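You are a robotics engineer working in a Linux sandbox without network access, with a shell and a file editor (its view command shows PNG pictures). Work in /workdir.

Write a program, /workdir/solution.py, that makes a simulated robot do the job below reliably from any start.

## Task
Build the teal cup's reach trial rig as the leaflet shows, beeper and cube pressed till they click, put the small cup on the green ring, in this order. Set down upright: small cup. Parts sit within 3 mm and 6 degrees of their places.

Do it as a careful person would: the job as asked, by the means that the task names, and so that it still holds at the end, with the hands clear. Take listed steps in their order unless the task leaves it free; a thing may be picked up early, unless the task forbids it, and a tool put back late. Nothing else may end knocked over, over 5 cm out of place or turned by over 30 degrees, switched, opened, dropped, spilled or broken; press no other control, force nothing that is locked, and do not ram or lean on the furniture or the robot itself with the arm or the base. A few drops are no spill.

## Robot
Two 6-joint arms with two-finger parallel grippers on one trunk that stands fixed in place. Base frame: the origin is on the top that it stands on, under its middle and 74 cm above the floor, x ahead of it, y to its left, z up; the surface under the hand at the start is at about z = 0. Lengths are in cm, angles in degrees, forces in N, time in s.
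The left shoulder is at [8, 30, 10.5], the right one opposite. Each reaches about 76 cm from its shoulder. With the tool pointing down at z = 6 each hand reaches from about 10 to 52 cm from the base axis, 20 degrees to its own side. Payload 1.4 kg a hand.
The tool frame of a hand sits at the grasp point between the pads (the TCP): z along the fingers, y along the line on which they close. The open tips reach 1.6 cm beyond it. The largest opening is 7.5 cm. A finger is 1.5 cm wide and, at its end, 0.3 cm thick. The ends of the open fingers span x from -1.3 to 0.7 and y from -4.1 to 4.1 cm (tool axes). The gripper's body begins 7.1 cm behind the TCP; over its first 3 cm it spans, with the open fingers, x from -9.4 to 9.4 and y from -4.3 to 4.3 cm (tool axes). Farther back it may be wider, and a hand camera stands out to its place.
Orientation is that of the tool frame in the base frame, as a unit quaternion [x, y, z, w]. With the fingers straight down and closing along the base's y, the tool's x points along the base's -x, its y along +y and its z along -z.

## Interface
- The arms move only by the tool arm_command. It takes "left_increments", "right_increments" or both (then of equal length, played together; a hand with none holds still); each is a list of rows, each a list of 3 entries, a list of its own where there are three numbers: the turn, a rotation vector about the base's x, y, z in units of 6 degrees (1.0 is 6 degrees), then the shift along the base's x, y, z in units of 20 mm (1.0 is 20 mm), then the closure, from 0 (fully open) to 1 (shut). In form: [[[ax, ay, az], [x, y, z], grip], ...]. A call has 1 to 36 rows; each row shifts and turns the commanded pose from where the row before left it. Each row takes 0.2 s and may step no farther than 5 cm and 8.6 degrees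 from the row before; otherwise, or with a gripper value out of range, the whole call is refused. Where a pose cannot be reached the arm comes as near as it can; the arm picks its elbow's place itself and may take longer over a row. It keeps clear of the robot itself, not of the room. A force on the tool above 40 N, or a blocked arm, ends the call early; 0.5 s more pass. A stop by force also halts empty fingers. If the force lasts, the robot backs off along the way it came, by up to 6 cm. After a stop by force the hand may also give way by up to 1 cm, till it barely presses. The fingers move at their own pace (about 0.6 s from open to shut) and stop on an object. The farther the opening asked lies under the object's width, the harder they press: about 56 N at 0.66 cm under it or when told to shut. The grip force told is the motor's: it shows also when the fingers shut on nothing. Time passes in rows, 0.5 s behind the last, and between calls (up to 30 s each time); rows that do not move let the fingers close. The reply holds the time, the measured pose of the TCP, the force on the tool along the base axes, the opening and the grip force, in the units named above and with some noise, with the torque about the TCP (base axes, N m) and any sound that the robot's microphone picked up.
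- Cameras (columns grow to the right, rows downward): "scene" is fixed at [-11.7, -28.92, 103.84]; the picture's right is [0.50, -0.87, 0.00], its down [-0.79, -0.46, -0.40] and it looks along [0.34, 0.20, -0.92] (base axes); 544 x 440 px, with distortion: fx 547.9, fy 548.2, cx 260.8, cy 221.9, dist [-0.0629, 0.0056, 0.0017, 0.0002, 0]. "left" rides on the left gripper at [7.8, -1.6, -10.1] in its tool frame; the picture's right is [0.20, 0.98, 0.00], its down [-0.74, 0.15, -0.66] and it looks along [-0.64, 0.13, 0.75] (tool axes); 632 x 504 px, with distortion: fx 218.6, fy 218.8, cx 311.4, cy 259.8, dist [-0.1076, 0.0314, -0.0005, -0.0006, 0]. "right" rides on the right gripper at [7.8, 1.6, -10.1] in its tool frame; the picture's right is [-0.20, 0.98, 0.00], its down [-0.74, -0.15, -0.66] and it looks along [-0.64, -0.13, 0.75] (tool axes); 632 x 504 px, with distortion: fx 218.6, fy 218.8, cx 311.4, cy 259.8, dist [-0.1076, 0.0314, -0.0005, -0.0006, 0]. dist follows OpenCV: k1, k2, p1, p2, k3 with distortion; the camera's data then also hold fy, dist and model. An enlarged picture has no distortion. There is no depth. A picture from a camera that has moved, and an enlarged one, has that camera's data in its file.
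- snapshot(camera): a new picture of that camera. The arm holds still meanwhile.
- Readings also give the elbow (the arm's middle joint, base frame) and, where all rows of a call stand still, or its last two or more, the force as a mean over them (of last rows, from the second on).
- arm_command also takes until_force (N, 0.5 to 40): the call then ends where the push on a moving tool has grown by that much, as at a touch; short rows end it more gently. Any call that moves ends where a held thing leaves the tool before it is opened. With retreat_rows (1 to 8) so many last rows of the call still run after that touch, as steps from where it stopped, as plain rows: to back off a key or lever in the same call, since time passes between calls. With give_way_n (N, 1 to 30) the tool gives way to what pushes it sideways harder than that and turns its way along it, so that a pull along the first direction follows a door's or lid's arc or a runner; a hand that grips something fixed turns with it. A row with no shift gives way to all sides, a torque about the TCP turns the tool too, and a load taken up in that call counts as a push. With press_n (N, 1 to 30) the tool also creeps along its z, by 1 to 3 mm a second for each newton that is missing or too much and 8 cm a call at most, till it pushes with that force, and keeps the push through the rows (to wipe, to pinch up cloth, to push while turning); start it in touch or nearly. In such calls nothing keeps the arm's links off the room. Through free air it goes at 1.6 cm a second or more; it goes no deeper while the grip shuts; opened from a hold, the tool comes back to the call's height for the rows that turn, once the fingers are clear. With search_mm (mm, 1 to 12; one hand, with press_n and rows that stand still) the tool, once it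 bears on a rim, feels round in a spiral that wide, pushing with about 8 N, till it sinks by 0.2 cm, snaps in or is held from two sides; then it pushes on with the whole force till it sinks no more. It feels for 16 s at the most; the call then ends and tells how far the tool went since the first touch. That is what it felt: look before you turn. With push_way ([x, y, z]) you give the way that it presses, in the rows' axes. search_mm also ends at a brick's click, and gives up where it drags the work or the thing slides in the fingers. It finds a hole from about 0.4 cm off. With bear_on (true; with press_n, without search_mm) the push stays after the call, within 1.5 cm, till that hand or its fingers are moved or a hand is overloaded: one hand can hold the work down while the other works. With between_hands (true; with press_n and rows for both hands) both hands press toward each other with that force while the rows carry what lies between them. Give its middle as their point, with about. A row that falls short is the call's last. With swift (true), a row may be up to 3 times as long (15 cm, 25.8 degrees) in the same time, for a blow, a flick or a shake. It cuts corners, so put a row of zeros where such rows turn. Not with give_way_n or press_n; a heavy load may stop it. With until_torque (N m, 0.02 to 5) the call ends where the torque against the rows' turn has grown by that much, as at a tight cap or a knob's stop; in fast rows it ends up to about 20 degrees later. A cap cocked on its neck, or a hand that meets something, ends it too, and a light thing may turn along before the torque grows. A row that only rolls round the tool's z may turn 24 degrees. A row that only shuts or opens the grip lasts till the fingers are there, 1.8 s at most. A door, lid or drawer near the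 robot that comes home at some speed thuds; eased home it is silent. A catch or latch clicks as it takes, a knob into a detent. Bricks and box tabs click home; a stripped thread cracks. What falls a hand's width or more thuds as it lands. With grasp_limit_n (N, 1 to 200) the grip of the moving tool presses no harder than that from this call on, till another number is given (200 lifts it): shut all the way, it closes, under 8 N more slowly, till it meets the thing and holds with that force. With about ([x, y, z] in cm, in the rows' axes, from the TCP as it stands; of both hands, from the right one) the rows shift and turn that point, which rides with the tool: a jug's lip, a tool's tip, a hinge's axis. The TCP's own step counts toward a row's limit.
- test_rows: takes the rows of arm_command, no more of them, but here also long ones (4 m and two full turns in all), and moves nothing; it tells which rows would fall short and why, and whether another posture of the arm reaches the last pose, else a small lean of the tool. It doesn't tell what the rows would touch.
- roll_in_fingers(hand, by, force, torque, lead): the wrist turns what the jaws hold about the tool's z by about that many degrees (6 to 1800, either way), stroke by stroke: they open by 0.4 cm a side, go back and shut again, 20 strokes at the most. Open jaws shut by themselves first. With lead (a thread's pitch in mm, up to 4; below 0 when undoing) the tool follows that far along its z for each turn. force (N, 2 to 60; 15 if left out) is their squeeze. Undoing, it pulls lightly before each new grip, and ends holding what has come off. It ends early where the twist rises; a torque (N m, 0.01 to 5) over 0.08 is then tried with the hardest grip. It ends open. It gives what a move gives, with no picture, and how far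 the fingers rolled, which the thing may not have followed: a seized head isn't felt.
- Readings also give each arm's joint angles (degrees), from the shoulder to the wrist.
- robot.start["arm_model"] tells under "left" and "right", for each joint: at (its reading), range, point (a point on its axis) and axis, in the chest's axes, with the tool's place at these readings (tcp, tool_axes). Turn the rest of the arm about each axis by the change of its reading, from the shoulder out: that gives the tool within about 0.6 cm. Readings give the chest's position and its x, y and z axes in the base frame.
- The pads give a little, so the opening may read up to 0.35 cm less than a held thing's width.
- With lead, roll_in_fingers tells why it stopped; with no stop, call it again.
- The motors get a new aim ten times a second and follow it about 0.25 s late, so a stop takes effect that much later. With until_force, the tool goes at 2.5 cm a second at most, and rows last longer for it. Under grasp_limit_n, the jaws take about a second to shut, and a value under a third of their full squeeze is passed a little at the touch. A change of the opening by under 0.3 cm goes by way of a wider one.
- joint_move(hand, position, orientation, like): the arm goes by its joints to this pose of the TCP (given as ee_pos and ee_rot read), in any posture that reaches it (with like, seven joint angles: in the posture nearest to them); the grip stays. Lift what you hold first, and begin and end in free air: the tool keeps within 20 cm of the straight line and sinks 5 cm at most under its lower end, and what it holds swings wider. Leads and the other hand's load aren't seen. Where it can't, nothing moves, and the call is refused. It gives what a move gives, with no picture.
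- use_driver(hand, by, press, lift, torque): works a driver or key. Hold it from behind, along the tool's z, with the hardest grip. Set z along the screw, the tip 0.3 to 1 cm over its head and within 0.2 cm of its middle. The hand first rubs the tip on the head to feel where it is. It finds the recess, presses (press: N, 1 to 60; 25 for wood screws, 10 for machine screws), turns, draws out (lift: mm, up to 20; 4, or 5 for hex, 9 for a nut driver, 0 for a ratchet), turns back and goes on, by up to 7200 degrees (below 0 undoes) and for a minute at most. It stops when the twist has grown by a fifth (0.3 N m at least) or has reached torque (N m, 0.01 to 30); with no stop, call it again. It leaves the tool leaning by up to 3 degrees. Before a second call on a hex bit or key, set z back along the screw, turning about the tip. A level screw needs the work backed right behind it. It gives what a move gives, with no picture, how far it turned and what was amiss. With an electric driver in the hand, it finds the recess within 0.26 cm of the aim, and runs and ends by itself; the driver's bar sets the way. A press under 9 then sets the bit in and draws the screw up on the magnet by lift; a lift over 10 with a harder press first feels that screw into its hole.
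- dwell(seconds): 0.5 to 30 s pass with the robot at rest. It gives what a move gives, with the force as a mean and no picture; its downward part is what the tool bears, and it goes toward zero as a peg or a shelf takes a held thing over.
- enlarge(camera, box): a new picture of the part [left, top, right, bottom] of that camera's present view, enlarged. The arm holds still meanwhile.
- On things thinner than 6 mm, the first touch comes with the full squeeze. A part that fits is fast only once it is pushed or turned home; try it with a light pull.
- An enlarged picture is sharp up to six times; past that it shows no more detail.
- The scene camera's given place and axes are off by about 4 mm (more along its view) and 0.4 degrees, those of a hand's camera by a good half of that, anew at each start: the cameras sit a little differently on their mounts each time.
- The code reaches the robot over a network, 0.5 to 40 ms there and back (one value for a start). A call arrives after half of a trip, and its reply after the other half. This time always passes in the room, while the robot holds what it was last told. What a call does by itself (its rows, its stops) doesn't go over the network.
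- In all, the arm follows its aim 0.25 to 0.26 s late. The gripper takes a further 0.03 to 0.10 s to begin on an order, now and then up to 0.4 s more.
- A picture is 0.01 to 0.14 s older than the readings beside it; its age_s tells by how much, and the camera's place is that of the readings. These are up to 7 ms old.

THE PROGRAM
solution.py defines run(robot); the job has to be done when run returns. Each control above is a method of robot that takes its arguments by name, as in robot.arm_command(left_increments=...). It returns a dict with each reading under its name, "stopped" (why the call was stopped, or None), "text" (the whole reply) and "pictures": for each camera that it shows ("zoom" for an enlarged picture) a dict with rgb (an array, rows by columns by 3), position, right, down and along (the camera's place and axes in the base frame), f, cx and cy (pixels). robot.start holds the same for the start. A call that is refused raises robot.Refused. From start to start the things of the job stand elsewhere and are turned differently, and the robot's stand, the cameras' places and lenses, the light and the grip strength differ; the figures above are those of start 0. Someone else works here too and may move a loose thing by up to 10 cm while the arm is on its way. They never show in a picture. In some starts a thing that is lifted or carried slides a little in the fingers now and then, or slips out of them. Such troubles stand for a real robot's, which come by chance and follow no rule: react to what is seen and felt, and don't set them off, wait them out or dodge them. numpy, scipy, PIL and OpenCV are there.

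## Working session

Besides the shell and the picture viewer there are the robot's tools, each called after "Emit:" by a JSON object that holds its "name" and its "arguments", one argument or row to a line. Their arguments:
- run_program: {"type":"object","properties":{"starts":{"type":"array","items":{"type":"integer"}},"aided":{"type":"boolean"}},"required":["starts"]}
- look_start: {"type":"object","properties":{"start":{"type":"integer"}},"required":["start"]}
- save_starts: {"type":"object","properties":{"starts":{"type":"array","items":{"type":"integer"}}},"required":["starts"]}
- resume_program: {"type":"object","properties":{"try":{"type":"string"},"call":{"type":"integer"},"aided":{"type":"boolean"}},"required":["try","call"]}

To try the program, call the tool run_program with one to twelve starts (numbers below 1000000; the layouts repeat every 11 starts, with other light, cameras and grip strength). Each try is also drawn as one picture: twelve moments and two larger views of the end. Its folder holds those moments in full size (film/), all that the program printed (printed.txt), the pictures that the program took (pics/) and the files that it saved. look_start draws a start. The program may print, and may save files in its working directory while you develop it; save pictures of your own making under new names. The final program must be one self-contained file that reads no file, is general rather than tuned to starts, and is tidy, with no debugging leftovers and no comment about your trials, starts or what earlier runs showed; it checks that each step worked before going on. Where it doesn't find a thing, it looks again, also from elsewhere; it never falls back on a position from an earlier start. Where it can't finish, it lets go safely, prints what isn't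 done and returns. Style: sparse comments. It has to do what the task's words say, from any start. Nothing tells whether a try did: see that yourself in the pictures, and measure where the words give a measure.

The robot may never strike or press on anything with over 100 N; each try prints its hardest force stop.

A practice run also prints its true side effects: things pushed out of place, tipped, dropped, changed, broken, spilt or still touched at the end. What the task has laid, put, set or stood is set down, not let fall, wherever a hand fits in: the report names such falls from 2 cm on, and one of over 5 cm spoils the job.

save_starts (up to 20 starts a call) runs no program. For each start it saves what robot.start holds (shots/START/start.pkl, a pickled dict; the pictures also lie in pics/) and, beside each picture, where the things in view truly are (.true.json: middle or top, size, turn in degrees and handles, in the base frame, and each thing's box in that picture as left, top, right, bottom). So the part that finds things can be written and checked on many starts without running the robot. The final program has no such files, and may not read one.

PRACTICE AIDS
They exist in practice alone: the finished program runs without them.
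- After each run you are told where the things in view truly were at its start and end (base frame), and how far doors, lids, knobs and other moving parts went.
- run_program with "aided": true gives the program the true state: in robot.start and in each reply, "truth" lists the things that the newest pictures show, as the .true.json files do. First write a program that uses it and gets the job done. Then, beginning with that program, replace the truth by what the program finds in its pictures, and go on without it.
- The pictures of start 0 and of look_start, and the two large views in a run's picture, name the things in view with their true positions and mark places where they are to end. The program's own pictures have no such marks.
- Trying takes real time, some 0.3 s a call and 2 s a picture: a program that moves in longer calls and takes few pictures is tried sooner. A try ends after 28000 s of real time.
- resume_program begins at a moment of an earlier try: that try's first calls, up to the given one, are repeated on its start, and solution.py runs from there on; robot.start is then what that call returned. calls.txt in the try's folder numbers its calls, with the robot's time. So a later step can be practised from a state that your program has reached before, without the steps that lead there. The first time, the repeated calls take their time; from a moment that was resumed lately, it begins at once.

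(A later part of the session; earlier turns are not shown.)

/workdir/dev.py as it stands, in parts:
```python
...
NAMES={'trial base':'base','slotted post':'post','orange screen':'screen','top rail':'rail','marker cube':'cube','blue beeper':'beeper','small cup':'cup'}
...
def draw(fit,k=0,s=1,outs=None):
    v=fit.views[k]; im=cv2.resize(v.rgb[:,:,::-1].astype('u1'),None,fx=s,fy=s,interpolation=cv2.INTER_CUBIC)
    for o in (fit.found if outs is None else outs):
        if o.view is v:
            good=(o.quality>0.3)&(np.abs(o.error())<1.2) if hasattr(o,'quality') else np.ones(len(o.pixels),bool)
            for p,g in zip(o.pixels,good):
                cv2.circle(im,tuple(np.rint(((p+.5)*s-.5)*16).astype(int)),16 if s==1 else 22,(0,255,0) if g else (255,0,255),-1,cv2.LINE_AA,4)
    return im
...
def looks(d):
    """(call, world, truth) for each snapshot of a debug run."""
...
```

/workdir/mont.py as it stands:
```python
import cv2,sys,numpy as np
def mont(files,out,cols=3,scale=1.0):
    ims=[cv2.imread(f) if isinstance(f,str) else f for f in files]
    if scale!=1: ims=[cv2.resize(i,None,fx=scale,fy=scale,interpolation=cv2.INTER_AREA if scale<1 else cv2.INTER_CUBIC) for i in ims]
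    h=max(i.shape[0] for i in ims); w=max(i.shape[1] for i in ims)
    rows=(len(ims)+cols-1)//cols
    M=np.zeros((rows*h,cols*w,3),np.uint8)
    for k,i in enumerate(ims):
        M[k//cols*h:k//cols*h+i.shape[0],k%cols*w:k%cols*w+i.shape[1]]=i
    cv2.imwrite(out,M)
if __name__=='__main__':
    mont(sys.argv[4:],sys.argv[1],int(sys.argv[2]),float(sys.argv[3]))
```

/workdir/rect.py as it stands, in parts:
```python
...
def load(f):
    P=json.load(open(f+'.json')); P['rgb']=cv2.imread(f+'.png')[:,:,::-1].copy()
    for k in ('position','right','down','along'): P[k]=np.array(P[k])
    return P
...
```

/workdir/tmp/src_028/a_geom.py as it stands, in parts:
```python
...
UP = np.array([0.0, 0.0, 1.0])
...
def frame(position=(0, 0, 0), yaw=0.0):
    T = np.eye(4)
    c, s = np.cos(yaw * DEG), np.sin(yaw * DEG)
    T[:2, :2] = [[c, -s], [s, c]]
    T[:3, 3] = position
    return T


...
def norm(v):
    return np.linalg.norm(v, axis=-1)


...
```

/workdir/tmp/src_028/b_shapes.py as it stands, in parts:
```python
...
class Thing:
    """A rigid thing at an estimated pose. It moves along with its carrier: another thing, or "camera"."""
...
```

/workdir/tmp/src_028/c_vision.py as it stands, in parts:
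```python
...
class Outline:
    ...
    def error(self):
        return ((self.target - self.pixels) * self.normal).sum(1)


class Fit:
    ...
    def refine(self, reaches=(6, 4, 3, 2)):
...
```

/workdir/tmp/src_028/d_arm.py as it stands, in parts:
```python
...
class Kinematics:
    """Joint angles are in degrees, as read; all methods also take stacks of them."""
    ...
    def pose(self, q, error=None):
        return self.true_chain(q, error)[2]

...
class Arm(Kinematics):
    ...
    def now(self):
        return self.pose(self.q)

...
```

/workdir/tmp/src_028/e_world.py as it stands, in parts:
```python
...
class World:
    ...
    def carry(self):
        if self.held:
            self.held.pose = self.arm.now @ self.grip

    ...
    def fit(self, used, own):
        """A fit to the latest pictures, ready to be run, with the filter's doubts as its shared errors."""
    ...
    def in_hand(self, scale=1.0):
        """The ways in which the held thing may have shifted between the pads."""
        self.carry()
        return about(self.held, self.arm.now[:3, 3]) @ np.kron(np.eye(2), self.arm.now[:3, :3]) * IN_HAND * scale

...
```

```bash
cd /workdir && ls tmp | tail -30; ls runs | tail -40; sed -n '/== pick post/,/== pick screen/p' runs/028_start126/debug.txt | cut -c1-220 | head -150
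```

```text
b.png
b.txt
b27.png
b29.png
calib.pkl
fric.pkl
m.png
m0.png
m1.png
m2.png
m_beeper.png
m_cube.png
m_cup.png
m_post.png
src_018
src_024
src_025
src_028
src_before_slip
t47_now.pkl
t47_va.pkl
t47_vb.pkl
t47_vc.pkl
t47_vd.pkl
t47_ve.pkl
va.py
vb.py
vc.py
vd.py
ve.py
022_start1
022_start2
022_start4
022_start5
022_start6
022_start7
023_start1
023_start2
023_start5
023_start7
024_start1
024_start2
024_start5
024_start7
024_start9
025_start0
025_start1
025_start2
025_start3
025_start4
025_start5
026_start1
027_start1
027_start2
027_start6
027_start7
027_start8
027_start9
028_start123
028_start124
028_start125
028_start126
028_start127
028_start128
028_start129
028_start130
028_start131
028_start132
028_start133
028_start134
== pick post 2 call 29 t=60.9 cpu=34
   grasp yaw 79 lean 25
    [30] travel at [21.29  0.86 15.27] lead [ 0.24  0.22 -0.28 -0.28 -0.3  -0.01] F [-0.4 -1.7  0. ] w 4.16 
  fit17 [31] v1 board:0.66/42 post 1:0.84/32 post 2:0.85/62 cube:0.87/28 screen:0.91/38 rail:0.71/37 dcam [ 0.28 -0.03 -0.03] [ 0.12 -0.54  0.12]
  fit18 [32] v2 board:0.60/130 post 1:0.76/49 post 2:0.63/263 cube:0.89/48 screen:0.89/118 rail:0.55/126 dcam [-0.01  0.02 -0.01] [-0.08 -0.05 -0.05]
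    [33] straight at [21.16  1.02 14.05] lead [ 0.15 -0.78  0.84 -0.64 -0.29  0.57] F [0.4 1.6 0.5] w 4.16 
    [34] nudge at [21.09  0.85 13.81] lead [-0.01 -0.21  0.45  0.23 -0.16  0.14] F [ 0.2 -0.2 -0.3] w 4.16 
    [35] straight at [20.99  0.82  8.55] lead [-0.1   0.76  0.55 -0.73 -0.41 -0.41] F [ 0.  -0.2 -0.1] w 4.16 
  fit19 [36] v1 board:0.66/51 post 2:0.66/95 dcam [ 0.06 -0.01  0.06] [-0.04 -0.02  0.1 ]
    [37] nudge at [21.1   0.9   8.21] lead [-0.03  0.34  0.19 -0.71  0.13  0.04] F [-0.1 -1.2 -1.1] w 4.16 
    [38] jaws at [21.13  0.89  8.21] lead [ 0.01  0.34  0.18 -0.7   0.11  0.03] F [ 0.4 -0.6  0.6] w 1.96 
    [39] straight at [21.15  0.93 10.98] lead [ 0.02 -0.83 -0.48  0.26  0.03 -0.06] F [ 0.5  1.4 -0.8] w 1.96 
  fit20 [40] v1 post 2:0.76/86 dcam [0. 0. 0.] [0. 0. 0.]
     grip [2.84 0.02 6.86] d [-0.09  0.02  0.05  0.04 -0.15  0.04] 
== place post 2 call 40 t=78.7 cpu=41
    [41] travel at [ 26.23 -43.78  12.86] lead [-0.49 -0.82  0.33 -0.09 -0.64 -0.53] F [ 1.  -0.4  0.2] w 1.95 rel [0.01 0.13 4.04] tilt [0.11 0.13] yaw 0.1
  fit21 [42] v1 post 2:0.73/95 dcam [0. 0. 0.] [0. 0. 0.]
     grip [2.84 0.06 6.89] d [ 0.    0.04  0.03 -0.14 -0.16  0.02] rel [-0.03  0.08  3.98] tilt [ 0.01 -0.01] yaw 0.1
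  fit22 [42] v1 base:0.92/161 post 2:0.74/95 beeper:0.00/0 dcam [-0.12 -0.06 -0.06] [ 0.27 -0.03  0.04]
     grip [2.84 0.06 6.89] d [ 0.    0.01 -0.   -0.02 -0.02 -0.  ] rel [-0.03 -0.08  3.92] tilt [-0.04 -0.3 ] yaw 0.1
  fit23 [43] v2 base:0.85/370 post 2:0.62/226 beeper:0.00/0 dcam [-0.12 -0.07 -0.14] [ 0.2  -0.46 -0.02]
     grip [2.81 0.09 6.81] d [-0.04  0.03 -0.08 -0.21 -0.38 -0.06] rel [-0.03 -0.1   3.95] tilt [-0.89 -0.61] yaw 0.3
    [44] straight at [ 26.04 -43.79  11.33] lead [ 0.18  0.38  0.14 -0.36  0.3   0.21] F [0.3 0.  0. ] w 1.95 rel [-0.04 -0.14  2.57] tilt [-0.13 -0.09] yaw -0.1
    [45] nudge at [ 26.05 -43.78  11.17] lead [-0.06  0.06 -0.19 -0.67 -0.13  0.12] F [-0.5  0.5 -0.2] w 1.95 rel [-0.08 -0.18  2.41] tilt [ 0.19 -0.43] yaw -0.4
    [46] nudge at [ 26.13 -43.85  11.23] lead [-0.04 -0.58 -0.23 -0.49 -0.11 -0.19] F [ 0.1 -0.9 -1.5] w 1.95 rel [ 0.   -0.05  2.47] tilt [-0.11 -0.22] yaw -0.4
  fit24 [47] v1 post 2:0.72/108 dcam [0. 0. 0.] [0. 0. 0.]
     grip [2.83 0.08 6.84] d [ 0.03 -0.01  0.04  0.08 -0.09 -0.06] rel [ 0.01 -0.05  2.44] tilt [-0.13 -0.07] yaw -0.4
  fit25 [47] v1 base:0.93/188 post 2:0.72/109 beeper:0.00/0 dcam [-0.01 -0.   -0.02] [ 0.01 -0.04 -0.11]
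     grip [2.83 0.08 6.85] d [-0.   -0.    0.01  0.02 -0.06 -0.01] rel [ 0.04 -0.06  2.42] tilt [-0.23 -0.05] yaw -0.6
  fit26 [48] v2 base:0.88/473 post 2:0.64/226 beeper:0.00/0 dcam [-0.06 -0.03 -0.05] [ 0.1  -0.19 -0.05]
     grip [2.8  0.1  6.78] d [-0.03  0.02 -0.07 -0.14 -0.21 -0.09] rel [ 0.04 -0.08  2.48] tilt [-0.64 -0.21] yaw -0.4
    [49] nudge at [ 26.1  -43.94  11.2 ] lead [ 0.38 -0.2  -0.22 -0.14 -0.01 -0.24] F [0.2 0.5 0.6] w 1.95 rel [ 0.1  -0.07  2.47] tilt [-0.63  0.03] yaw 0.4
    [50] nudge at [ 26.13 -43.9   11.21] lead [ 0.33 -0.2  -0.2  -0.12 -0.11 -0.08] F [ 0.3 -0.2 -1.7] w 1.95 rel [ 0.05 -0.04  2.48] tilt [-0.65  0.04] yaw 0.5
    [51] nudge at [ 26.1  -43.91  11.23] lead [ 0.18 -0.13 -0.24 -0.1  -0.1   0.36] F [-0.7  0.  -0.3] w 1.95 rel [ 0.06 -0.05  2.5 ] tilt [-0.72 -0.04] yaw 0.1
    [52] nudge at [ 26.18 -43.82  11.2 ] lead [ 0.16  0.16 -0.19 -0.13 -0.09 -0.19] F [-0.1 -0.6 -0.1] w 1.95 rel [-0.03  0.    2.47] tilt [-0.63  0.05] yaw 0.8
    [53] nudge at [ 26.26 -43.93  10.36] lead [ 0.01 -0.01  0.7  -0.85  0.09  0.31] F [ 0.9 -0.7  0.3] w 1.95 rel [ 0.03 -0.01  1.63] tilt [ 0.13 -0.36] yaw 0.1
    [54] straight at [ 26.3  -43.81   8.93] lead [ 0.04 -0.26  0.75 -0.99  0.14  0.3 ] F [ 0.5 -1.4  0.4] w 1.95 rel [-0.04  0.03  0.19] tilt [0.11 0.  ] yaw 0.1
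    [55] push at [ 26.27 -43.79   8.75] lead [0.09 0.45 0.67 1.41 0.23 0.02] F [1.1 0.2 0.6] w 1.95 rel [-0.09 -0.04  0.02] tilt [ 0.3  -0.21] yaw 0.1
    [56] push at [ 26.26 -43.74   8.69] lead [ 0.06  1.45  1.86  2.6   0.6  -0.  ] F [ 0.9 -0.5  6.9] w 1.95 rel [-0.16 -0.06 -0.04] tilt [ 0.33 -0.39] yaw 0.1
    [57] push at [ 26.28 -43.84   8.73] lead [ 0.12  0.06 -0.02  0.32 -0.15  0.14] F [0.  0.2 0. ] w 1.95 rel [-0.03 -0.01 -0.  ] tilt [ 0.2  -0.13] yaw 0.1
  fit27 [58] v1 post 2:0.66/83 dcam [0. 0. 0.] [0. 0. 0.]
     grip [2.83 0.1  6.84] d [ 0.03 -0.    0.06  0.06 -0.03 -0.01] rel [-0.03  0.   -0.05] tilt [ 0.27 -0.01] yaw 0.1
  fit28 [58] v1 base:0.89/221 post 2:0.67/83 beeper:0.00/0 dcam [ 0.03  0.03 -0.02] [-0.13 -0.01  0.05]
     grip [2.84 0.09 6.84] d [ 0.   -0.    0.    0.02  0.01 -0.  ] rel [-0.04  0.04 -0.06] tilt [0.28 0.14] yaw 0.2
  fit29 [59] v2 base:0.83/524 post 2:0.62/152 beeper:0.00/0 dcam [-0.03 -0.04 -0.04] [ 0.09 -0.12 -0.  ]
     grip [2.84 0.1  6.84] d [ 0.01  0.   -0.    0.    0.06 -0.03] rel [-0.03  0.04 -0.09] tilt [0.22 0.05] yaw 0.2
   inserted True
    [60] jaws at [ 26.31 -43.84   8.72] lead [ 0.12  0.07 -0.03  0.32 -0.17  0.14] F [-0.5 -0.1  0.2] w 3.41 
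    [61] straight at [ 26.46 -43.88  15.87] lead [-0.07  0.25 -0.7   0.62 -0.17 -0.11] F [-0.2  0.2 -1. ] w 3.41 
  fit30 [62] v1 base:0.91/148 post 2:0.84/88 beeper:0.00/0 dcam [ 0.01 -0.01  0.03] [-0.05  0.13 -0.02]
   placed post 2 [-0.01 -0.01 -0.01] [-0.49  0.2 ] err [-2.76 -0.61  0.56 -4.35 -1.5  -2.7   0.07 -0.1   0.51  0.67]
== pick post 1 call 62 t=125.3 cpu=61
   grasp yaw 79 lean 25
    [63] travel at [22.25  7.48 15.36] lead [-0.01  0.19 -0.16 -0.52  0.23  0.16] F [-0.6  0.4  0.1] w 4.24 
  fit31 [64] v1 board:0.61/38 post 1:0.70/91 cube:0.00/0 screen:0.91/27 rail:0.75/24 dcam [0.03 0.04 0.01] [-0.05  0.    0.07]
  fit32 [65] v2 board:0.58/109 post 1:0.61/353 cube:0.00/0 screen:0.93/64 rail:0.57/67 dcam [-0.03 -0.02  0.02] [-0.02 -0.11 -0.13]
    [66] straight at [22.34  7.24 13.95] lead [-0.21 -0.85  0.52 -0.45 -0.37 -0.42] F [0.8 1.7 0.6] w 4.24 
    [67] straight at [22.22  7.31  8.57] lead [-0.19  0.81  0.42 -0.42  0.03 -0.17] F [-0.2  0.6  1.8] w 4.24 
  fit33 [68] v1 board:0.67/64 post 1:0.61/106 dcam [0.05 0.03 0.01] [ 0.01  0.01 -0.01]
    [69] nudge at [22.4   7.24  8.15] lead [-0.32  0.31  0.13 -0.2  -0.21 -0.11] F [-0.6 -0.1  0.4] w 4.24 
    [70] nudge at [22.37  7.26  8.2 ] lead [-0.21 -0.84 -0.08  0.01 -0.57 -0.3 ] F [0.2 1.  0.6] w 4.24 
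    [71] jaws at [22.35  7.26  8.23] lead [-0.22 -0.78 -0.1   0.01 -0.55 -0.37] F [0.6 1.2 0.4] w 1.95 
    [72] straight at [22.37  7.11 10.76] lead [-0.11 -1.14 -0.84  0.36 -0.24 -0.01] F [ 0.3  0.5 -2.1] w 1.95 
   !! SCAN 73 post 1 2.7
  fit34 [73] v1 post 1:0.59/93 dcam [0. 0. 0.] [0. 0. 0.]
     grip [4.05 0.02 9.27] d [-0.01  0.02  0.02 -0.01  0.1   0.02] 
    [74] straight at [22.37  6.99 13.88] lead [-0.12  0.34 -0.84  0.23 -0.22 -0.07] F [-0.3 -1.3 -2.4] w 1.95 
   !! SCAN 75 post 1 2.1
  fit35 [75] v1 post 1:0.55/98 dcam [0. 0. 0.] [0. 0. 0.]
  fit36 [75] v1 post 1:0.51/116 dcam [0. 0. 0.] [0. 0. 0.]
     grip [ 4.89  0.02 11.17] d [-0.02 -0.01 -0.02  0.01 -0.08 -0.  ] 
    [76] straight at [22.39  7.   16.05] lead [-0.19  0.11 -0.36 -0.06 -0.22 -0.04] F [-1.4 -1.2 -1.8] w 1.95 
  fit37 [77] v1 post 1:0.44/101 dcam [0. 0. 0.] [0. 0. 0.]
  fit38 [77] v1 post 1:0.41/111 dcam [0. 0. 0.] [0. 0. 0.]
     grip [ 4.82  0.   11.17] d [-0.07 -0.01  0.    0.05 -0.22 -0.02] 
== place post 1 call 77 t=151.1 cpu=70
    [78] travel at [ 27.92 -27.83  17.94] lead [-0.46 -0.34  0.49 -0.88  0.21  0.09] F [1.2 0.4 1.1] w 1.94 rel [-0.09 -0.09  4.38] tilt [-0.25 -0.18] yaw -0.0
  fit39 [79] v1 post 1:0.42/101 dcam [0. 0. 0.] [0. 0. 0.]
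  fit40 [79] v1 post 1:0.46/118 dcam [0. 0. 0.] [0. 0. 0.]
     grip [ 4.83  0.   11.15] d [ 0.01  0.   -0.02  0.03  0.15 -0.01] rel [-0.08 -0.12  4.39] tilt [-0.09 -0.17] yaw -0.0
  fit41 [79] v1 base:0.87/162 post 1:0.41/101 post 2:0.64/55 beeper:0.95/26 dcam [-0.03  0.02 -0.02] [-0.09 -0.06  0.22]
     grip [ 4.83  0.   11.15] d [ 0.01 -0.   -0.    0.01  0.05 -0.  ] rel [-0.13 -0.17  4.39] tilt [-0.11 -0.07] yaw 0.3
  fit42 [80] v2 base:0.86/416 post 1:0.26/253 post 2:0.64/55 beeper:0.97/25 dcam [-0.02  0.03 -0.12] [-0.19 -0.07  0.01]
    [81] straight at [ 28.01 -28.11  16.14] lead [ 0.03 -0.26  0.35 -0.79  0.26  0.07] F [0.5 0.2 0.7] w 1.94 rel [ 0.18 -0.01  2.59] tilt [-0.11 -0.  ] yaw -0.2
    [82] nudge at [ 28.01 -27.89  16.15] lead [ 0.09  0.61 -0.59 -0.49 -0.09 -0.17] F [ 0.6 -0.7  0.1] w 1.94 rel [-0.04 -0.04  2.6 ] tilt [-0.07 -0.02] yaw 0.3
  fit43 [83] v1 post 1:0.45/101 dcam [0. 0. 0.] [0. 0. 0.]
  fit44 [83] v1 post 1:0.51/118 dcam [0. 0. 0.] [0. 0. 0.]
     grip [ 4.59 -0.05 11.09] d [-0.25 -0.06 -0.06  0.61 -1.56  0.13] rel [0.03 0.16 2.76] tilt [-1.55  0.64] yaw -0.1
  fit45 [83] v1 base:0.85/146 post 1:0.50/106 post 2:0.60/55 beeper:0.96/32 dcam [-0.02 -0.03 -0.01] [-0.08 -0.01 -0.16]
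     grip [ 4.61 -0.05 11.07] d [ 0.02  0.   -0.01  0.    0.08 -0.  ] rel [0.13 0.13 2.76] tilt [-1.48  0.72] yaw -0.3
  fit46 [84] v2 base:0.85/331 post 1:0.32/274 post 2:0.59/55 beeper:0.96/32 dcam [-0.03  0.03 -0.11] [-0.18 -0.19 -0.05]
    [85] nudge at [ 28.1  -27.98  15.87] lead [-0.11  0.48 -0.07 -0.38 -0.4  -0.46] F [-1.   0.9  0.5] w 1.94 rel [0.   0.05 2.48] tilt [-0.71  0.02] yaw -0.2
    [86] nudge at [ 28.12 -27.92  15.79] lead [-0.18  0.49 -0.08 -0.44 -0.17 -0.17] F [ 0.3 -0.2 -0.3] w 1.94 rel [-0.04  0.03  2.4 ] tilt [-0.51  0.1 ] yaw -0.0
    [87] nudge at [ 28.14 -27.97  15.72] lead [ 0.08  0.3  -0.08 -0.44 -0.09 -0.43] F [ 0.5  0.  -0.2] w 1.94 rel [0.03 0.02 2.32] tilt [-0.3  0.2] yaw 0.1
    [88] nudge at [ 28.12 -27.86  15.71] lead [-0.19 -0.31 -0.1  -0.47 -0.09 -0.04] F [ 0.2 -0.4 -0.1] w 1.94 rel [-0.11 -0.02  2.32] tilt [-0.3   0.04] yaw -0.1
    [89] nudge at [ 28.11 -27.94  15.77] lead [ 0.09 -0.28 -0.1  -0.4  -0.06 -0.48] F [-0.1 -0.5  0.1] w 1.94 rel [0.01 0.02 2.38] tilt [-0.47  0.27] yaw 0.5
    [90] nudge at [ 28.13 -27.9   14.81] lead [-0.08 -0.02  0.22 -0.68 -0.12  0.18] F [ 0.7 -0.1  1.3] w 1.94 rel [-0.01 -0.04  1.41] tilt [-0.09  0.29] yaw 0.5
    [91] straight at [ 28.24 -27.91  13.34] lead [-0.27 -0.44  0.37 -0.68 -0.35  0.13] F [0.4 0.1 0.5] w 1.94 rel [-0.08  0.02 -0.05] tilt [ 0.07 -0.05] yaw 0.2
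    [92] push at [ 27.63 -27.9   12.61] lead [-0.23  0.13  0.26  0.31 -0.26 -0.16] F [ 0.2 -0.2  0.4] w 1.94 rel [ 0.1  -1.04 -0.78] tilt [2.33 0.26] yaw 0.4
    [93] push at [ 26.25 -28.    11.27] lead [-0.05  0.38  0.38  0.12 -0.24 -0.17] F [ 0.3 -0.6  0.3] w 1.94 
    [94] push at [ 26.27 -27.98  11.22] lead [ 0.04  0.01  0.11 -0.35 -0.04 -0.21] F [ 0.2  0.3 -0.1] w 1.94 
  fit47 [95] v1 post 1:0.56/74 dcam [0. 0. 0.] [0. 0. 0.]
     grip [ 4.67 -0.01 11.04] d [ 0.06  0.04 -0.03 -0.14  0.17  0.04] 
  fit48 [95] v1 base:0.84/209 post 1:0.56/72 post 2:0.54/51 beeper:0.87/62 dcam [-0.01  0.01  0.01] [-0.07  0.07 -0.07]
     grip [ 4.69 -0.01 11.03] d [ 0.02  0.01 -0.01 -0.03  0.05  0.01] 
  fit49 [96] v2 base:0.84/328 post 1:0.43/146 post 2:0.52/51 beeper:0.66/229 dcam [-0.01  0.   -0.07] [-0.12 -0.02 -0.01]
     grip [ 4.73  0.   11.01] d [ 0.04  0.01 -0.02 -0.04  0.13 -0.01] 
   inserted False
    [97] straight at [ 26.35 -27.93  15.85] lead [-0.14  0.12 -0.71  0.22 -0.1  -0.29] F [ 0.  -0.7 -1.6] w 1.94 
    [98] travel at [ 28.25 -27.85  17.37] lead [-0.57 -0.05 -0.64 -0.83 -0.56 -0.64] F [-0.6 -0.2 -1.9] w 1.94 rel [-0.1  -0.13  3.99] tilt [0.54 0.13] yaw 0.2
  fit50 [99] v1 post 1:0.45/106 dcam [0. 0. 0.] [0. 0. 0.]
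  fit51 [99] v1 post 1:0.47/121 dcam [0. 0. 0.] [0. 0. 0.]
     grip [ 4.76 -0.01 10.99] d [ 0.03 -0.01 -0.02  0.05  0.13 -0.  ] rel [-0.13 -0.15  4.01] tilt [0.67 0.05] yaw 0.2
  fit52 [99] v1 base:0.85/147 post 1:0.45/106 post 2:0.68/57 beeper:0.96/28 dcam [ 0.02  0.04 -0.01] [-0.01 -0.04  0.14]
     grip [ 4.77 -0.01 10.99] d [ 0.   -0.   -0.    0.01  0.02  0.  ] rel [-0.2  -0.13  4.02] tilt [0.65 0.07] yaw 0.4
  fit53 [100] v2 base:0.85/441 post 1:0.27/268 post 2:0.68/57 beeper:0.96/28 dcam [-0.03  0.02 -0.06] [-0.11 -0.13 -0.03]
    [101] straight at [ 28.26 -27.98  15.96] lead [-0.39 -0.28  0.16 -0.64 -0.35 -0.41] F [0.1 0.2 0.3] w 1.94 rel [-0.05  0.04  2.58] tilt [-0.25 -0.09] yaw 0.2
  fit54 [102] v1 post 1:0.48/106 dcam [0. 0. 0.] [0. 0. 0.]
  fit55 [102] v1 post 1:0.52/118 dcam [0. 0. 0.] [0. 0. 0.]
     grip [ 4.77 -0.01 10.98] d [ 0.   -0.   -0.01  0.03  0.03  0.01] rel [-0.05  0.03  2.6 ] tilt [-0.21 -0.11] yaw 0.2
  fit56 [102] v1 base:0.84/149 post 1:0.48/106 post 2:0.62/55 beeper:0.96/32 dcam [0.   0.01 0.03] [-0.06 -0.    0.  ]
     grip [ 4.77 -0.01 10.98] d [ 0.   -0.   -0.    0.01  0.01  0.  ] rel [-0.04  0.03  2.63] tilt [-0.2  -0.04] yaw 0.2
  fit57 [103] v2 base:0.83/337 post 1:0.30/271 post 2:0.60/55 beeper:0.96/32 dcam [-0.04 -0.   -0.09] [-0.12 -0.13  0.01]
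    [104] nudge at [ 28.26 -28.03  15.93] lead [-0.2   0.43 -0.19 -0.45 -0.1  -0.3 ] F [-0.8  0.6  0.3] w 1.94 rel [ 0.05 -0.01  2.56] tilt [0.06 0.15] yaw 0.5
    [105] nudge at [ 28.31 -28.02  15.79] lead [-0.16  0.06 -0.22 -0.37 -0.07  0.16] F [-0.3  0.4 -0.8] w 1.94 rel [ 0.02 -0.04  2.42] tilt [0.43 0.01] yaw 0.0
    [106] nudge at [ 28.3  -28.04  15.8 ] lead [-0.16 -0.57 -0.25 -0.36 -0.06  0.15] F [-0.4  0.  -0.4] w 1.94 rel [ 0.02 -0.04  2.43] tilt [ 0.37 -0.06] yaw -0.1
    [107] nudge at [ 28.45 -28.02  14.79] lead [-0.21 -0.15 -0.01 -0.32 -0.11 -0.03] F [ 1.  -0.9 -0.3] w 1.94 rel [-0.03  0.1   1.42] tilt [ 0.39 -0.14] yaw -0.4
    [108] straight at [ 28.25 -28.13  13.47] lead [ 0.14 -0.21  0.24 -0.73  0.26 -0.05] F [ 0.4 -0.1  0.3] w 1.94 rel [0.14 0.05 0.1 ] tilt [-0.22  0.14] yaw 0.1
    [109] push at [ 27.65 -28.21  12.95] lead [-0.09  0.28  0.33  0.32 -0.1  -0.13] F [0.2 0.7 0.5] w 1.94 rel [ 0.37 -0.93 -0.42] tilt [1.68 0.22] yaw 0.0
    [110] push at [ 26.23 -28.38  11.62] lead [-0.06  0.35  0.27  0.41 -0.2  -0.06] F [ 1.5  0.9 -0.1] w 1.94 
    [111] push at [ 26.24 -28.39  11.6 ] lead [-0.21 -0.03 -0.07 -0.19 -0.1  -0.15] F [-1.3  0.9  0.8] w 1.94 
  fit58 [112] v1 post 1:0.58/77 dcam [0. 0. 0.] [0. 0. 0.]
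     grip [ 4.81  0.02 10.95] d [ 0.04  0.03 -0.02 -0.1   0.1   0.04] 
  fit59 [112] v1 base:0.85/208 post 1:0.58/76 post 2:0.55/51 beeper:0.89/63 dcam [-0.01  0.02  0.02] [-0.05  0.06  0.03]
     grip [ 4.82  0.02 10.95] d [ 0.01  0.01 -0.01 -0.02  0.04  0.01] 
  fit60 [113] v2 base:0.84/330 post 1:0.45/155 post 2:0.55/51 beeper:0.64/220 dcam [-0.01 -0.   -0.07] [-0.12 -0.02 -0.01]
     grip [ 4.78  0.02 10.96] d [-0.04 -0.    0.01  0.01 -0.16 -0.01] 
   inserted False
    [114] straight at [ 26.33 -28.33  15.98] lead [-0.37  0.35 -0.91  0.47 -0.07 -0.16] F [-0.5 -0.1 -1.7] w 1.94 
    [115] travel at [ 28.25 -28.05  17.51] lead [-0.07 -0.44 -0.79 -0.74  0.12 -0.04] F [ 0.2 -0.5 -1. ] w 1.94 rel [ 0.04 -0.06  4.15] tilt [0.09 0.04] yaw -0.2
  fit61 [116] v1 post 1:0.48/106 dcam [0. 0. 0.] [0. 0. 0.]
  fit62 [116] v1 post 1:0.53/119 dcam [0. 0. 0.] [0. 0. 0.]
   !! SLID post 1 [-1.09 -0.07 -0.08  0.41 -5.9  -0.15]
     grip [ 3.69 -0.05 10.88] d [-1.09 -0.07 -0.08  0.41 -5.9  -0.15] rel [0.1  0.91 4.68] tilt [-5.7   1.08] yaw -0.3
  fit63 [116] v1 base:0.85/151 post 1:0.52/119 post 2:0.64/55 beeper:0.97/23 dcam [-0.    0.01 -0.01] [ 0.02 -0.05 -0.18]
     grip [ 3.68 -0.05 10.87] d [-0.02 -0.   -0.    0.   -0.1  -0.  ] rel [0.13 0.94 4.69] tilt [-5.84  1.1 ] yaw -0.6
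  fit64 [117] v2 base:0.82/327 post 1:0.34/290 post 2:0.66/56 beeper:0.98/23 dcam [-0.03  0.01 -0.06] [-0.07 -0.17 -0.07]
    [118] straight at [ 28.63 -28.16  15.63] lead [-0.22  0.33  0.5  -0.04 -0.55 -0.37] F [-0.3  0.2 -0.2] w 1.94 rel [0.09 0.22 2.76] tilt [-0.44  0.09] yaw 0.0
    [119] nudge at [ 28.48 -28.12  15.34] lead [ 0.18  0.38  0.17 -0.35 -0.18  0.18] F [ 0.3 -0.2  0. ] w 1.94 rel [ 0.07 -0.06  2.46] tilt [0.15 0.04] yaw -0.1
  fit65 [120] v1 post 1:0.51/117 dcam [0. 0. 0.] [0. 0. 0.]
```

```bash
cd /workdir && cat > t48.py <<'EOF'
# held parts: model against truth
from dev import *
RN={v:k for k,v in NAMES.items()}
for d in sorted(glob.glob('runs/01[789]*')+glob.glob('runs/020*')+glob.glob('runs/028*')):
    LOG,st=pickle.load(open(d+'/log.pkl','rb')); st['pictures']={}
    K=Kinematics(st); truth=None; rows=[]
    for e in LOG:
        if e[0]=='snapshot': truth=e[2].get('truth')
        if e[0]=='world' and e[2]['held'] and truth:
            s=e[2]; T=K.pose(s['q'],s['error']); t=Thing(s['held'],T@s['grip'])
            c=[np.array(u['centre']) for u in truth if u['name']==RN[t.kind]]
            if not c: continue
            c=min(c,key=lambda c:norm(c-t.centre)); dz=(c-t.centre)[2]
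            if abs(dz)>0.7: rows.append(f"{e[1]}:{s['held']}:{dz:.1f}")
    if rows: print(d,' '.join(rows)[:300])
EOF
OMP_NUM_THREADS=1 python3 t48.py
```

```text
runs/018_start103 78:post 1:-1.8 80:post 1:-1.7
runs/018_start109 39:post 2:-1.9
runs/018_start112 42:post 2:-2.1
runs/019_start103 44:post 2:-1.7
runs/019_start112 42:post 2:-1.1
runs/019_start119 43:post 2:-1.8 45:post 2:-1.5
runs/028_start124 167:cube:-0.9 191:cup:-3.3
runs/028_start126 75:post 1:2.7 77:post 1:4.8 79:post 1:4.8 83:post 1:4.8 95:post 1:4.6 99:post 1:4.7 102:post 1:4.7 112:post 1:4.6 116:post 1:4.6 120:post 1:4.1 123:post 1:4.3 134:post 1:4.1 138:post 1:4.2 143:post 1:3.8 146:post 1:3.8 157:post 1:3.8 161:post 1:3.8 166:post 1:3.7 175:post 1:3.7 179:post 1:3.7 182:po
runs/028_start127 50:post 2:-2.4
```

```bash
cd /workdir && cat > t49.py <<'EOF'
# slide scan features relative to the true grip
from dev import *
from multiprocessing import Pool
RN={v:k for k,v in NAMES.items()}
OFF=0.3*np.arange(-10,12)
def one(d):
    out=[]; n=0
    for c,s,make,truth in looks(d):
        if not s['held'] or not truth: continue
        kind=s['held'].split()[0]
        n+=1
        if kind!='post' and n%3: continue
        if '126' in d and 104<c<310: continue
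        w=make(); w.carry(); t=w.held
        cs=[np.array(u['centre']) for u in truth if u['name']==RN[kind]]
        if not cs: continue
        dz=(min(cs,key=lambda c:norm(c-t.centre))-t.centre)[2]
        down=w.arm.now[2,:3]*[-1,0,-1]
        first=frame(-dz*down*(abs(dz)>0.7))@w.grip; rows=[]
        for o in OFF:
            w.grip=frame(o*down)@first
            f=w.fit([t],{t:w.in_hand(0.8)}).refine((4,2))
            if not f.found: rows.append(None); continue
            O=f.found[0]; m=O.slope@-UP; sens=np.abs((m*O.normal).sum(1))/norm(m)
            rows.append(np.c_[O.weight,O.quality*np.exp(-(O.error()/1.5)**2),sens,O.local[:,2]].astype('f4'))
        out.append((d,c,kind,dz,rows))
    return out
if __name__=='__main__':
    D=sorted(glob.glob('runs/019*')+glob.glob('runs/028*')+glob.glob('runs/018_start10[39]')+glob.glob('runs/018_start112'))
    R=sum(Pool(2).map(one,D,1),[]); pickle.dump(R,open('tmp/t49.pkl','wb')); print(len(R))
EOF
time OMP_NUM_THREADS=1 timeout 570 python3 t49.py
```

```text
386
real	9m20.335s
user	17m56.025s
sys	0m3.425s
```

```bash
cd /workdir && cat > t50.py <<'EOF'
import pickle,numpy as np,collections
np.set_printoptions(precision=2,suppress=True,linewidth=200)
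R=pickle.load(open('tmp/t49.pkl','rb')); OFF=0.3*np.arange(-10,12)
def share(a,w): return (w*a[:,1]).sum()/max(w.sum(),1e-6)
rules=dict(
 now=lambda a: share(a,a[:,0])*(a[:,0].sum()>8),
 sens=lambda a: share(a,a[:,0]*a[:,2])*(a[:,0].sum()>8),
 sens2=lambda a: share(a,a[:,0]*(a[:,2]**2+0.05))*(a[:,0].sum()>8),
 mix=lambda a: 0.5*(share(a,a[:,0])+share(a,a[:,0]*a[:,2]))*(a[:,0].sum()>8),
 mix2=lambda a: share(a,a[:,0]*(a[:,2]+0.15))*(a[:,0].sum()>8),
)
for name,f in rules.items():
  for pen in (0.04,0.08):
    bad=collections.Counter(); tot=collections.Counter(); gaps=collections.defaultdict(list)
    for d,c,kind,dz,rows in R:
        s=np.array([f(a) if a is not None else 0 for a in rows])
        for k0 in (10,7,3):
            ks=np.arange(k0-1,k0+11); v=s[ks]-pen*(ks!=k0); k=ks[v.argmax()]
            tot[kind]+=1
            if abs(k-10)>2: bad[kind,k0]+=1
        far=np.abs(OFF)>0.7
        gaps[kind].append(s[~far].max()-s[far].max())
    print(name,pen,dict(bad))
  print('    ',{k:np.percentile(v,[0,5,50]).round(2).tolist() for k,v in gaps.items()})
print(tot)
EOF
python3 t50.py
```

```text
now 0.04 {('post', 7): 70, ('post', 3): 61, ('post', 10): 2, ('cup', 10): 1, ('cup', 7): 1, ('cup', 3): 1}
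now 0.08 {('post', 7): 94, ('post', 3): 94, ('post', 10): 1, ('cup', 10): 1, ('cup', 7): 1, ('cup', 3): 1}
     {'beeper': [0.5, 0.52, 0.58], 'post': [-0.1, -0.06, 0.04], 'screen': [0.12, 0.16, 0.35], 'rail': [0.22, 0.27, 0.36], 'cube': [0.42, 0.45, 0.58], 'cup': [-0.01, 0.37, 0.53]}
sens 0.04 {('post', 3): 43, ('post', 7): 34, ('cup', 10): 1, ('cup', 7): 1, ('cup', 3): 1}
sens 0.08 {('post', 7): 36, ('post', 3): 44, ('cup', 10): 1, ('cup', 7): 1, ('cup', 3): 1}
     {'beeper': [0.49, 0.5, 0.64], 'post': [-0.66, -0.35, 0.3], 'screen': [0.17, 0.25, 0.49], 'rail': [0.4, 0.53, 0.71], 'cube': [0.26, 0.41, 0.53], 'cup': [-0.0, 0.34, 0.6]}
sens2 0.04 {('post', 10): 2, ('post', 7): 37, ('post', 3): 41, ('cup', 10): 1, ('cup', 7): 1, ('cup', 3): 1}
sens2 0.08 {('post', 7): 42, ('post', 3): 45, ('cup', 10): 1, ('cup', 7): 1, ('cup', 3): 1}
     {'beeper': [0.48, 0.49, 0.63], 'post': [-0.53, -0.2, 0.23], 'screen': [0.16, 0.25, 0.47], 'rail': [0.45, 0.59, 0.71], 'cube': [0.27, 0.42, 0.53], 'cup': [-0.01, 0.33, 0.61]}
mix 0.04 {('post', 10): 1, ('post', 7): 35, ('post', 3): 41, ('cup', 10): 1, ('cup', 7): 1, ('cup', 3): 1}
mix 0.08 {('post', 7): 40, ('post', 3): 44, ('cup', 10): 1, ('cup', 7): 1, ('cup', 3): 1}
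     {'beeper': [0.51, 0.51, 0.62], 'post': [-0.38, -0.18, 0.19], 'screen': [0.19, 0.2, 0.42], 'rail': [0.35, 0.43, 0.57], 'cube': [0.36, 0.46, 0.56], 'cup': [-0.0, 0.36, 0.56]}
mix2 0.04 {('post', 10): 1, ('post', 7): 48, ('post', 3): 48, ('cup', 10): 1, ('cup', 7): 1, ('cup', 3): 1}
mix2 0.08 {('post', 7): 59, ('post', 3): 64, ('post', 10): 1, ('cup', 10): 1, ('cup', 7): 1, ('cup', 3): 1}
     {'beeper': [0.5, 0.51, 0.63], 'post': [-0.43, -0.19, 0.11], 'screen': [0.19, 0.21, 0.44], 'rail': [0.38, 0.46, 0.61], 'cube': [0.32, 0.43, 0.54], 'cup': [-0.0, 0.34, 0.58]}
Counter({'post': 672, 'beeper': 114, 'screen': 114, 'rail': 96, 'cup': 93, 'cube': 69})
```

```bash
cd /workdir && cat >> t50.py <<'EOF'
f=rules['sens']
for d,c,kind,dz,rows in R:
    if kind in('post','cup'):
        s=np.array([f(a) if a is not None else 0 for a in rows]); far=np.abs(OFF)>0.7
        if s[~far].max()-s[far].max()<0.08: print(d[5:],c,kind,round(dz,1),''.join(str(min(9,int(v*10))) if k!=10 else '[%d]'%min(9,int(v*10)) for k,v in enumerate(s)),'ends',[round(float((a[:,0]*a[:,2]).sum()),1) for a in rows[4::6]])
EOF
python3 t50.py | tail -n +17 | head -80
cat > t51.py <<'EOF'
from dev import *
ims=[]
for d,cs in (('runs/028_start126',(73,42,58)),('runs/028_start127',(50,)),('runs/019_start119',(43,)),('runs/028_start130',(40,41,42,43))):
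    for c,s,make,truth in looks(d):
        if c in cs:
            w=make(); w.carry(); f=w.fit([w.held],{w.held:w.in_hand(0.8)}).refine((4,2)); ims.append(draw(f,0,2)[250:900,380:880])
cv2.imwrite('tmp/m.png',np.vstack([np.hstack(ims[:3]),np.hstack(ims[3:6])]))
EOF
OMP_NUM_THREADS=1 python3 t51.py
```

```text
018_start103 78 post -1.8 0000000000[0]10000000000 ends [19.3, 17.2, 20.0]
018_start112 42 post -2.1 0000020011[1]10011101001 ends [21.6, 18.5, 10.2]
018_start112 104 post -0.0 0026000000[6]51000000000 ends [22.4, 17.6, 18.5]
018_start112 109 post 0.2 0016000002[6]00000000000 ends [22.5, 19.2, 14.8]
018_start112 120 post 0.1 0661000000[6]00000000000 ends [18.4, 15.4, 14.6]
019_start103 91 post 0.1 0002175033[2]30000000000 ends [2.2, 22.3, 15.0]
019_start109 57 post 0.1 0155670001[3]00000000000 ends [0.5, 15.4, 19.3]
019_start109 89 post -0.0 0012888612[1]10000000000 ends [1.8, 19.0, 14.6]
019_start112 71 post 0.2 1162002510[6]00000000000 ends [15.9, 15.3, 17.0]
019_start112 102 post 0.0 0011187010[4]50000000000 ends [2.0, 15.0, 15.2]
019_start112 210 cup -0.7 0000000000[1]77730000000 ends [105.8, 117.4, 109.1]
019_start113 59 post 0.1 0002577600[5]00000000000 ends [0.6, 15.5, 18.9]
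019_start113 87 post -0.1 1136888002[2]20000000000 ends [0.7, 15.3, 14.9]
019_start114 61 post 0.1 0142574001[6]00000000000 ends [0.6, 16.2, 19.7]
019_start114 117 post 0.0 0012866022[3]00000000000 ends [2.3, 22.8, 14.9]
019_start116 59 post 0.1 0113799102[5]00000000000 ends [0.5, 14.9, 19.3]
019_start116 90 post 0.0 1117288203[6]00000000000 ends [2.2, 15.3, 19.3]
019_start117 63 post 0.1 1113677141[5]10000000000 ends [1.1, 15.6, 19.6]
019_start117 94 post 0.1 1113777041[5]00000000000 ends [0.8, 15.6, 19.1]
019_start119 97 post 0.1 0035588000[4]00000000000 ends [2.1, 15.5, 19.9]
019_start120 59 post 0.1 0145270000[4]00000000000 ends [2.1, 16.2, 19.4]
019_start120 89 post 0.1 1013454102[4]00000000000 ends [1.8, 16.0, 15.1]
019_start41 59 post 0.0 0012520001[4]10000000000 ends [0.9, 16.0, 19.5]
019_start41 91 post 0.1 1113677201[6]00000000000 ends [0.8, 15.4, 19.9]
028_start123 60 post 0.1 1112683201[6]10000000000 ends [0.7, 15.4, 18.6]
028_start123 107 post -0.1 1002877701[1]00000000000 ends [2.1, 18.2, 15.2]
028_start124 63 post 0.1 0012583001[7]10000000000 ends [0.5, 14.9, 19.0]
028_start124 94 post -0.1 1116488802[3]30000000000 ends [2.6, 15.2, 14.9]
028_start125 71 post 0.2 1133788002[6]00000000000 ends [0.8, 15.3, 19.9]
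028_start125 103 post -0.1 0002154502[2]20000000000 ends [2.1, 28.1, 14.2]
028_start126 58 post -0.0 0012676101[4]00000000000 ends [0.6, 21.2, 19.2]
028_start126 344 post 2.1 1111101414[4]00000000000 ends [6.4, 20.2, 18.7]
028_start127 50 post -2.4 0010111101[1]10100000000 ends [20.3, 15.6, 10.4]
028_start127 52 post 0.2 0000000211[2]00000110000 ends [19.7, 21.5, 13.2]
028_start127 116 post 0.1 1146778002[6]00000000000 ends [1.0, 15.7, 19.4]
028_start128 60 post 0.1 0001477041[4]00000000000 ends [0.5, 16.1, 19.3]
028_start128 89 post 0.1 0022788041[4]00000000000 ends [0.6, 16.1, 19.5]
028_start129 46 post 0.1 0000003112[4]00000000000 ends [4.5, 18.9, 14.7]
028_start129 53 post 0.1 0000003122[4]00000000000 ends [4.5, 19.0, 18.7]
028_start129 58 post 0.1 0000003212[4]00000000000 ends [4.5, 18.9, 18.7]
028_start129 67 post 0.0 1167772011[5]10000000000 ends [0.8, 15.9, 19.1]
028_start129 98 post -0.0 1133788102[6]00000000000 ends [1.3, 16.3, 19.5]
028_start130 57 post 0.0 0002466031[4]10000000000 ends [0.7, 15.5, 19.9]
028_start130 88 post 0.1 0014177021[4]10000000000 ends [2.2, 15.1, 19.4]
028_start131 61 post 0.2 1133688100[6]00000000000 ends [0.8, 15.5, 19.3]
028_start131 95 post 0.2 0001998020[5]00000000000 ends [0.2, 16.5, 14.9]
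028_start132 63 post 0.1 0235888002[6]00000000000 ends [2.0, 15.3, 19.4]
028_start132 96 post 0.1 1143878201[6]00000000000 ends [0.8, 15.5, 19.2]
028_start133 58 post 0.1 0125687301[6]00000000000 ends [0.6, 15.5, 18.9]
028_start133 92 post 0.1 0151888004[3]00000000000 ends [0.4, 14.9, 15.1]
028_start134 72 post 0.1 0143887201[7]00000000000 ends [0.3, 15.1, 18.7]
028_start134 93 post -0.1 0000111011[2]20000000000 ends [7.3, 20.2, 16.1]
028_start134 105 post -0.3 0003338000[0]13000000000 ends [2.0, 15.8, 15.4]
```

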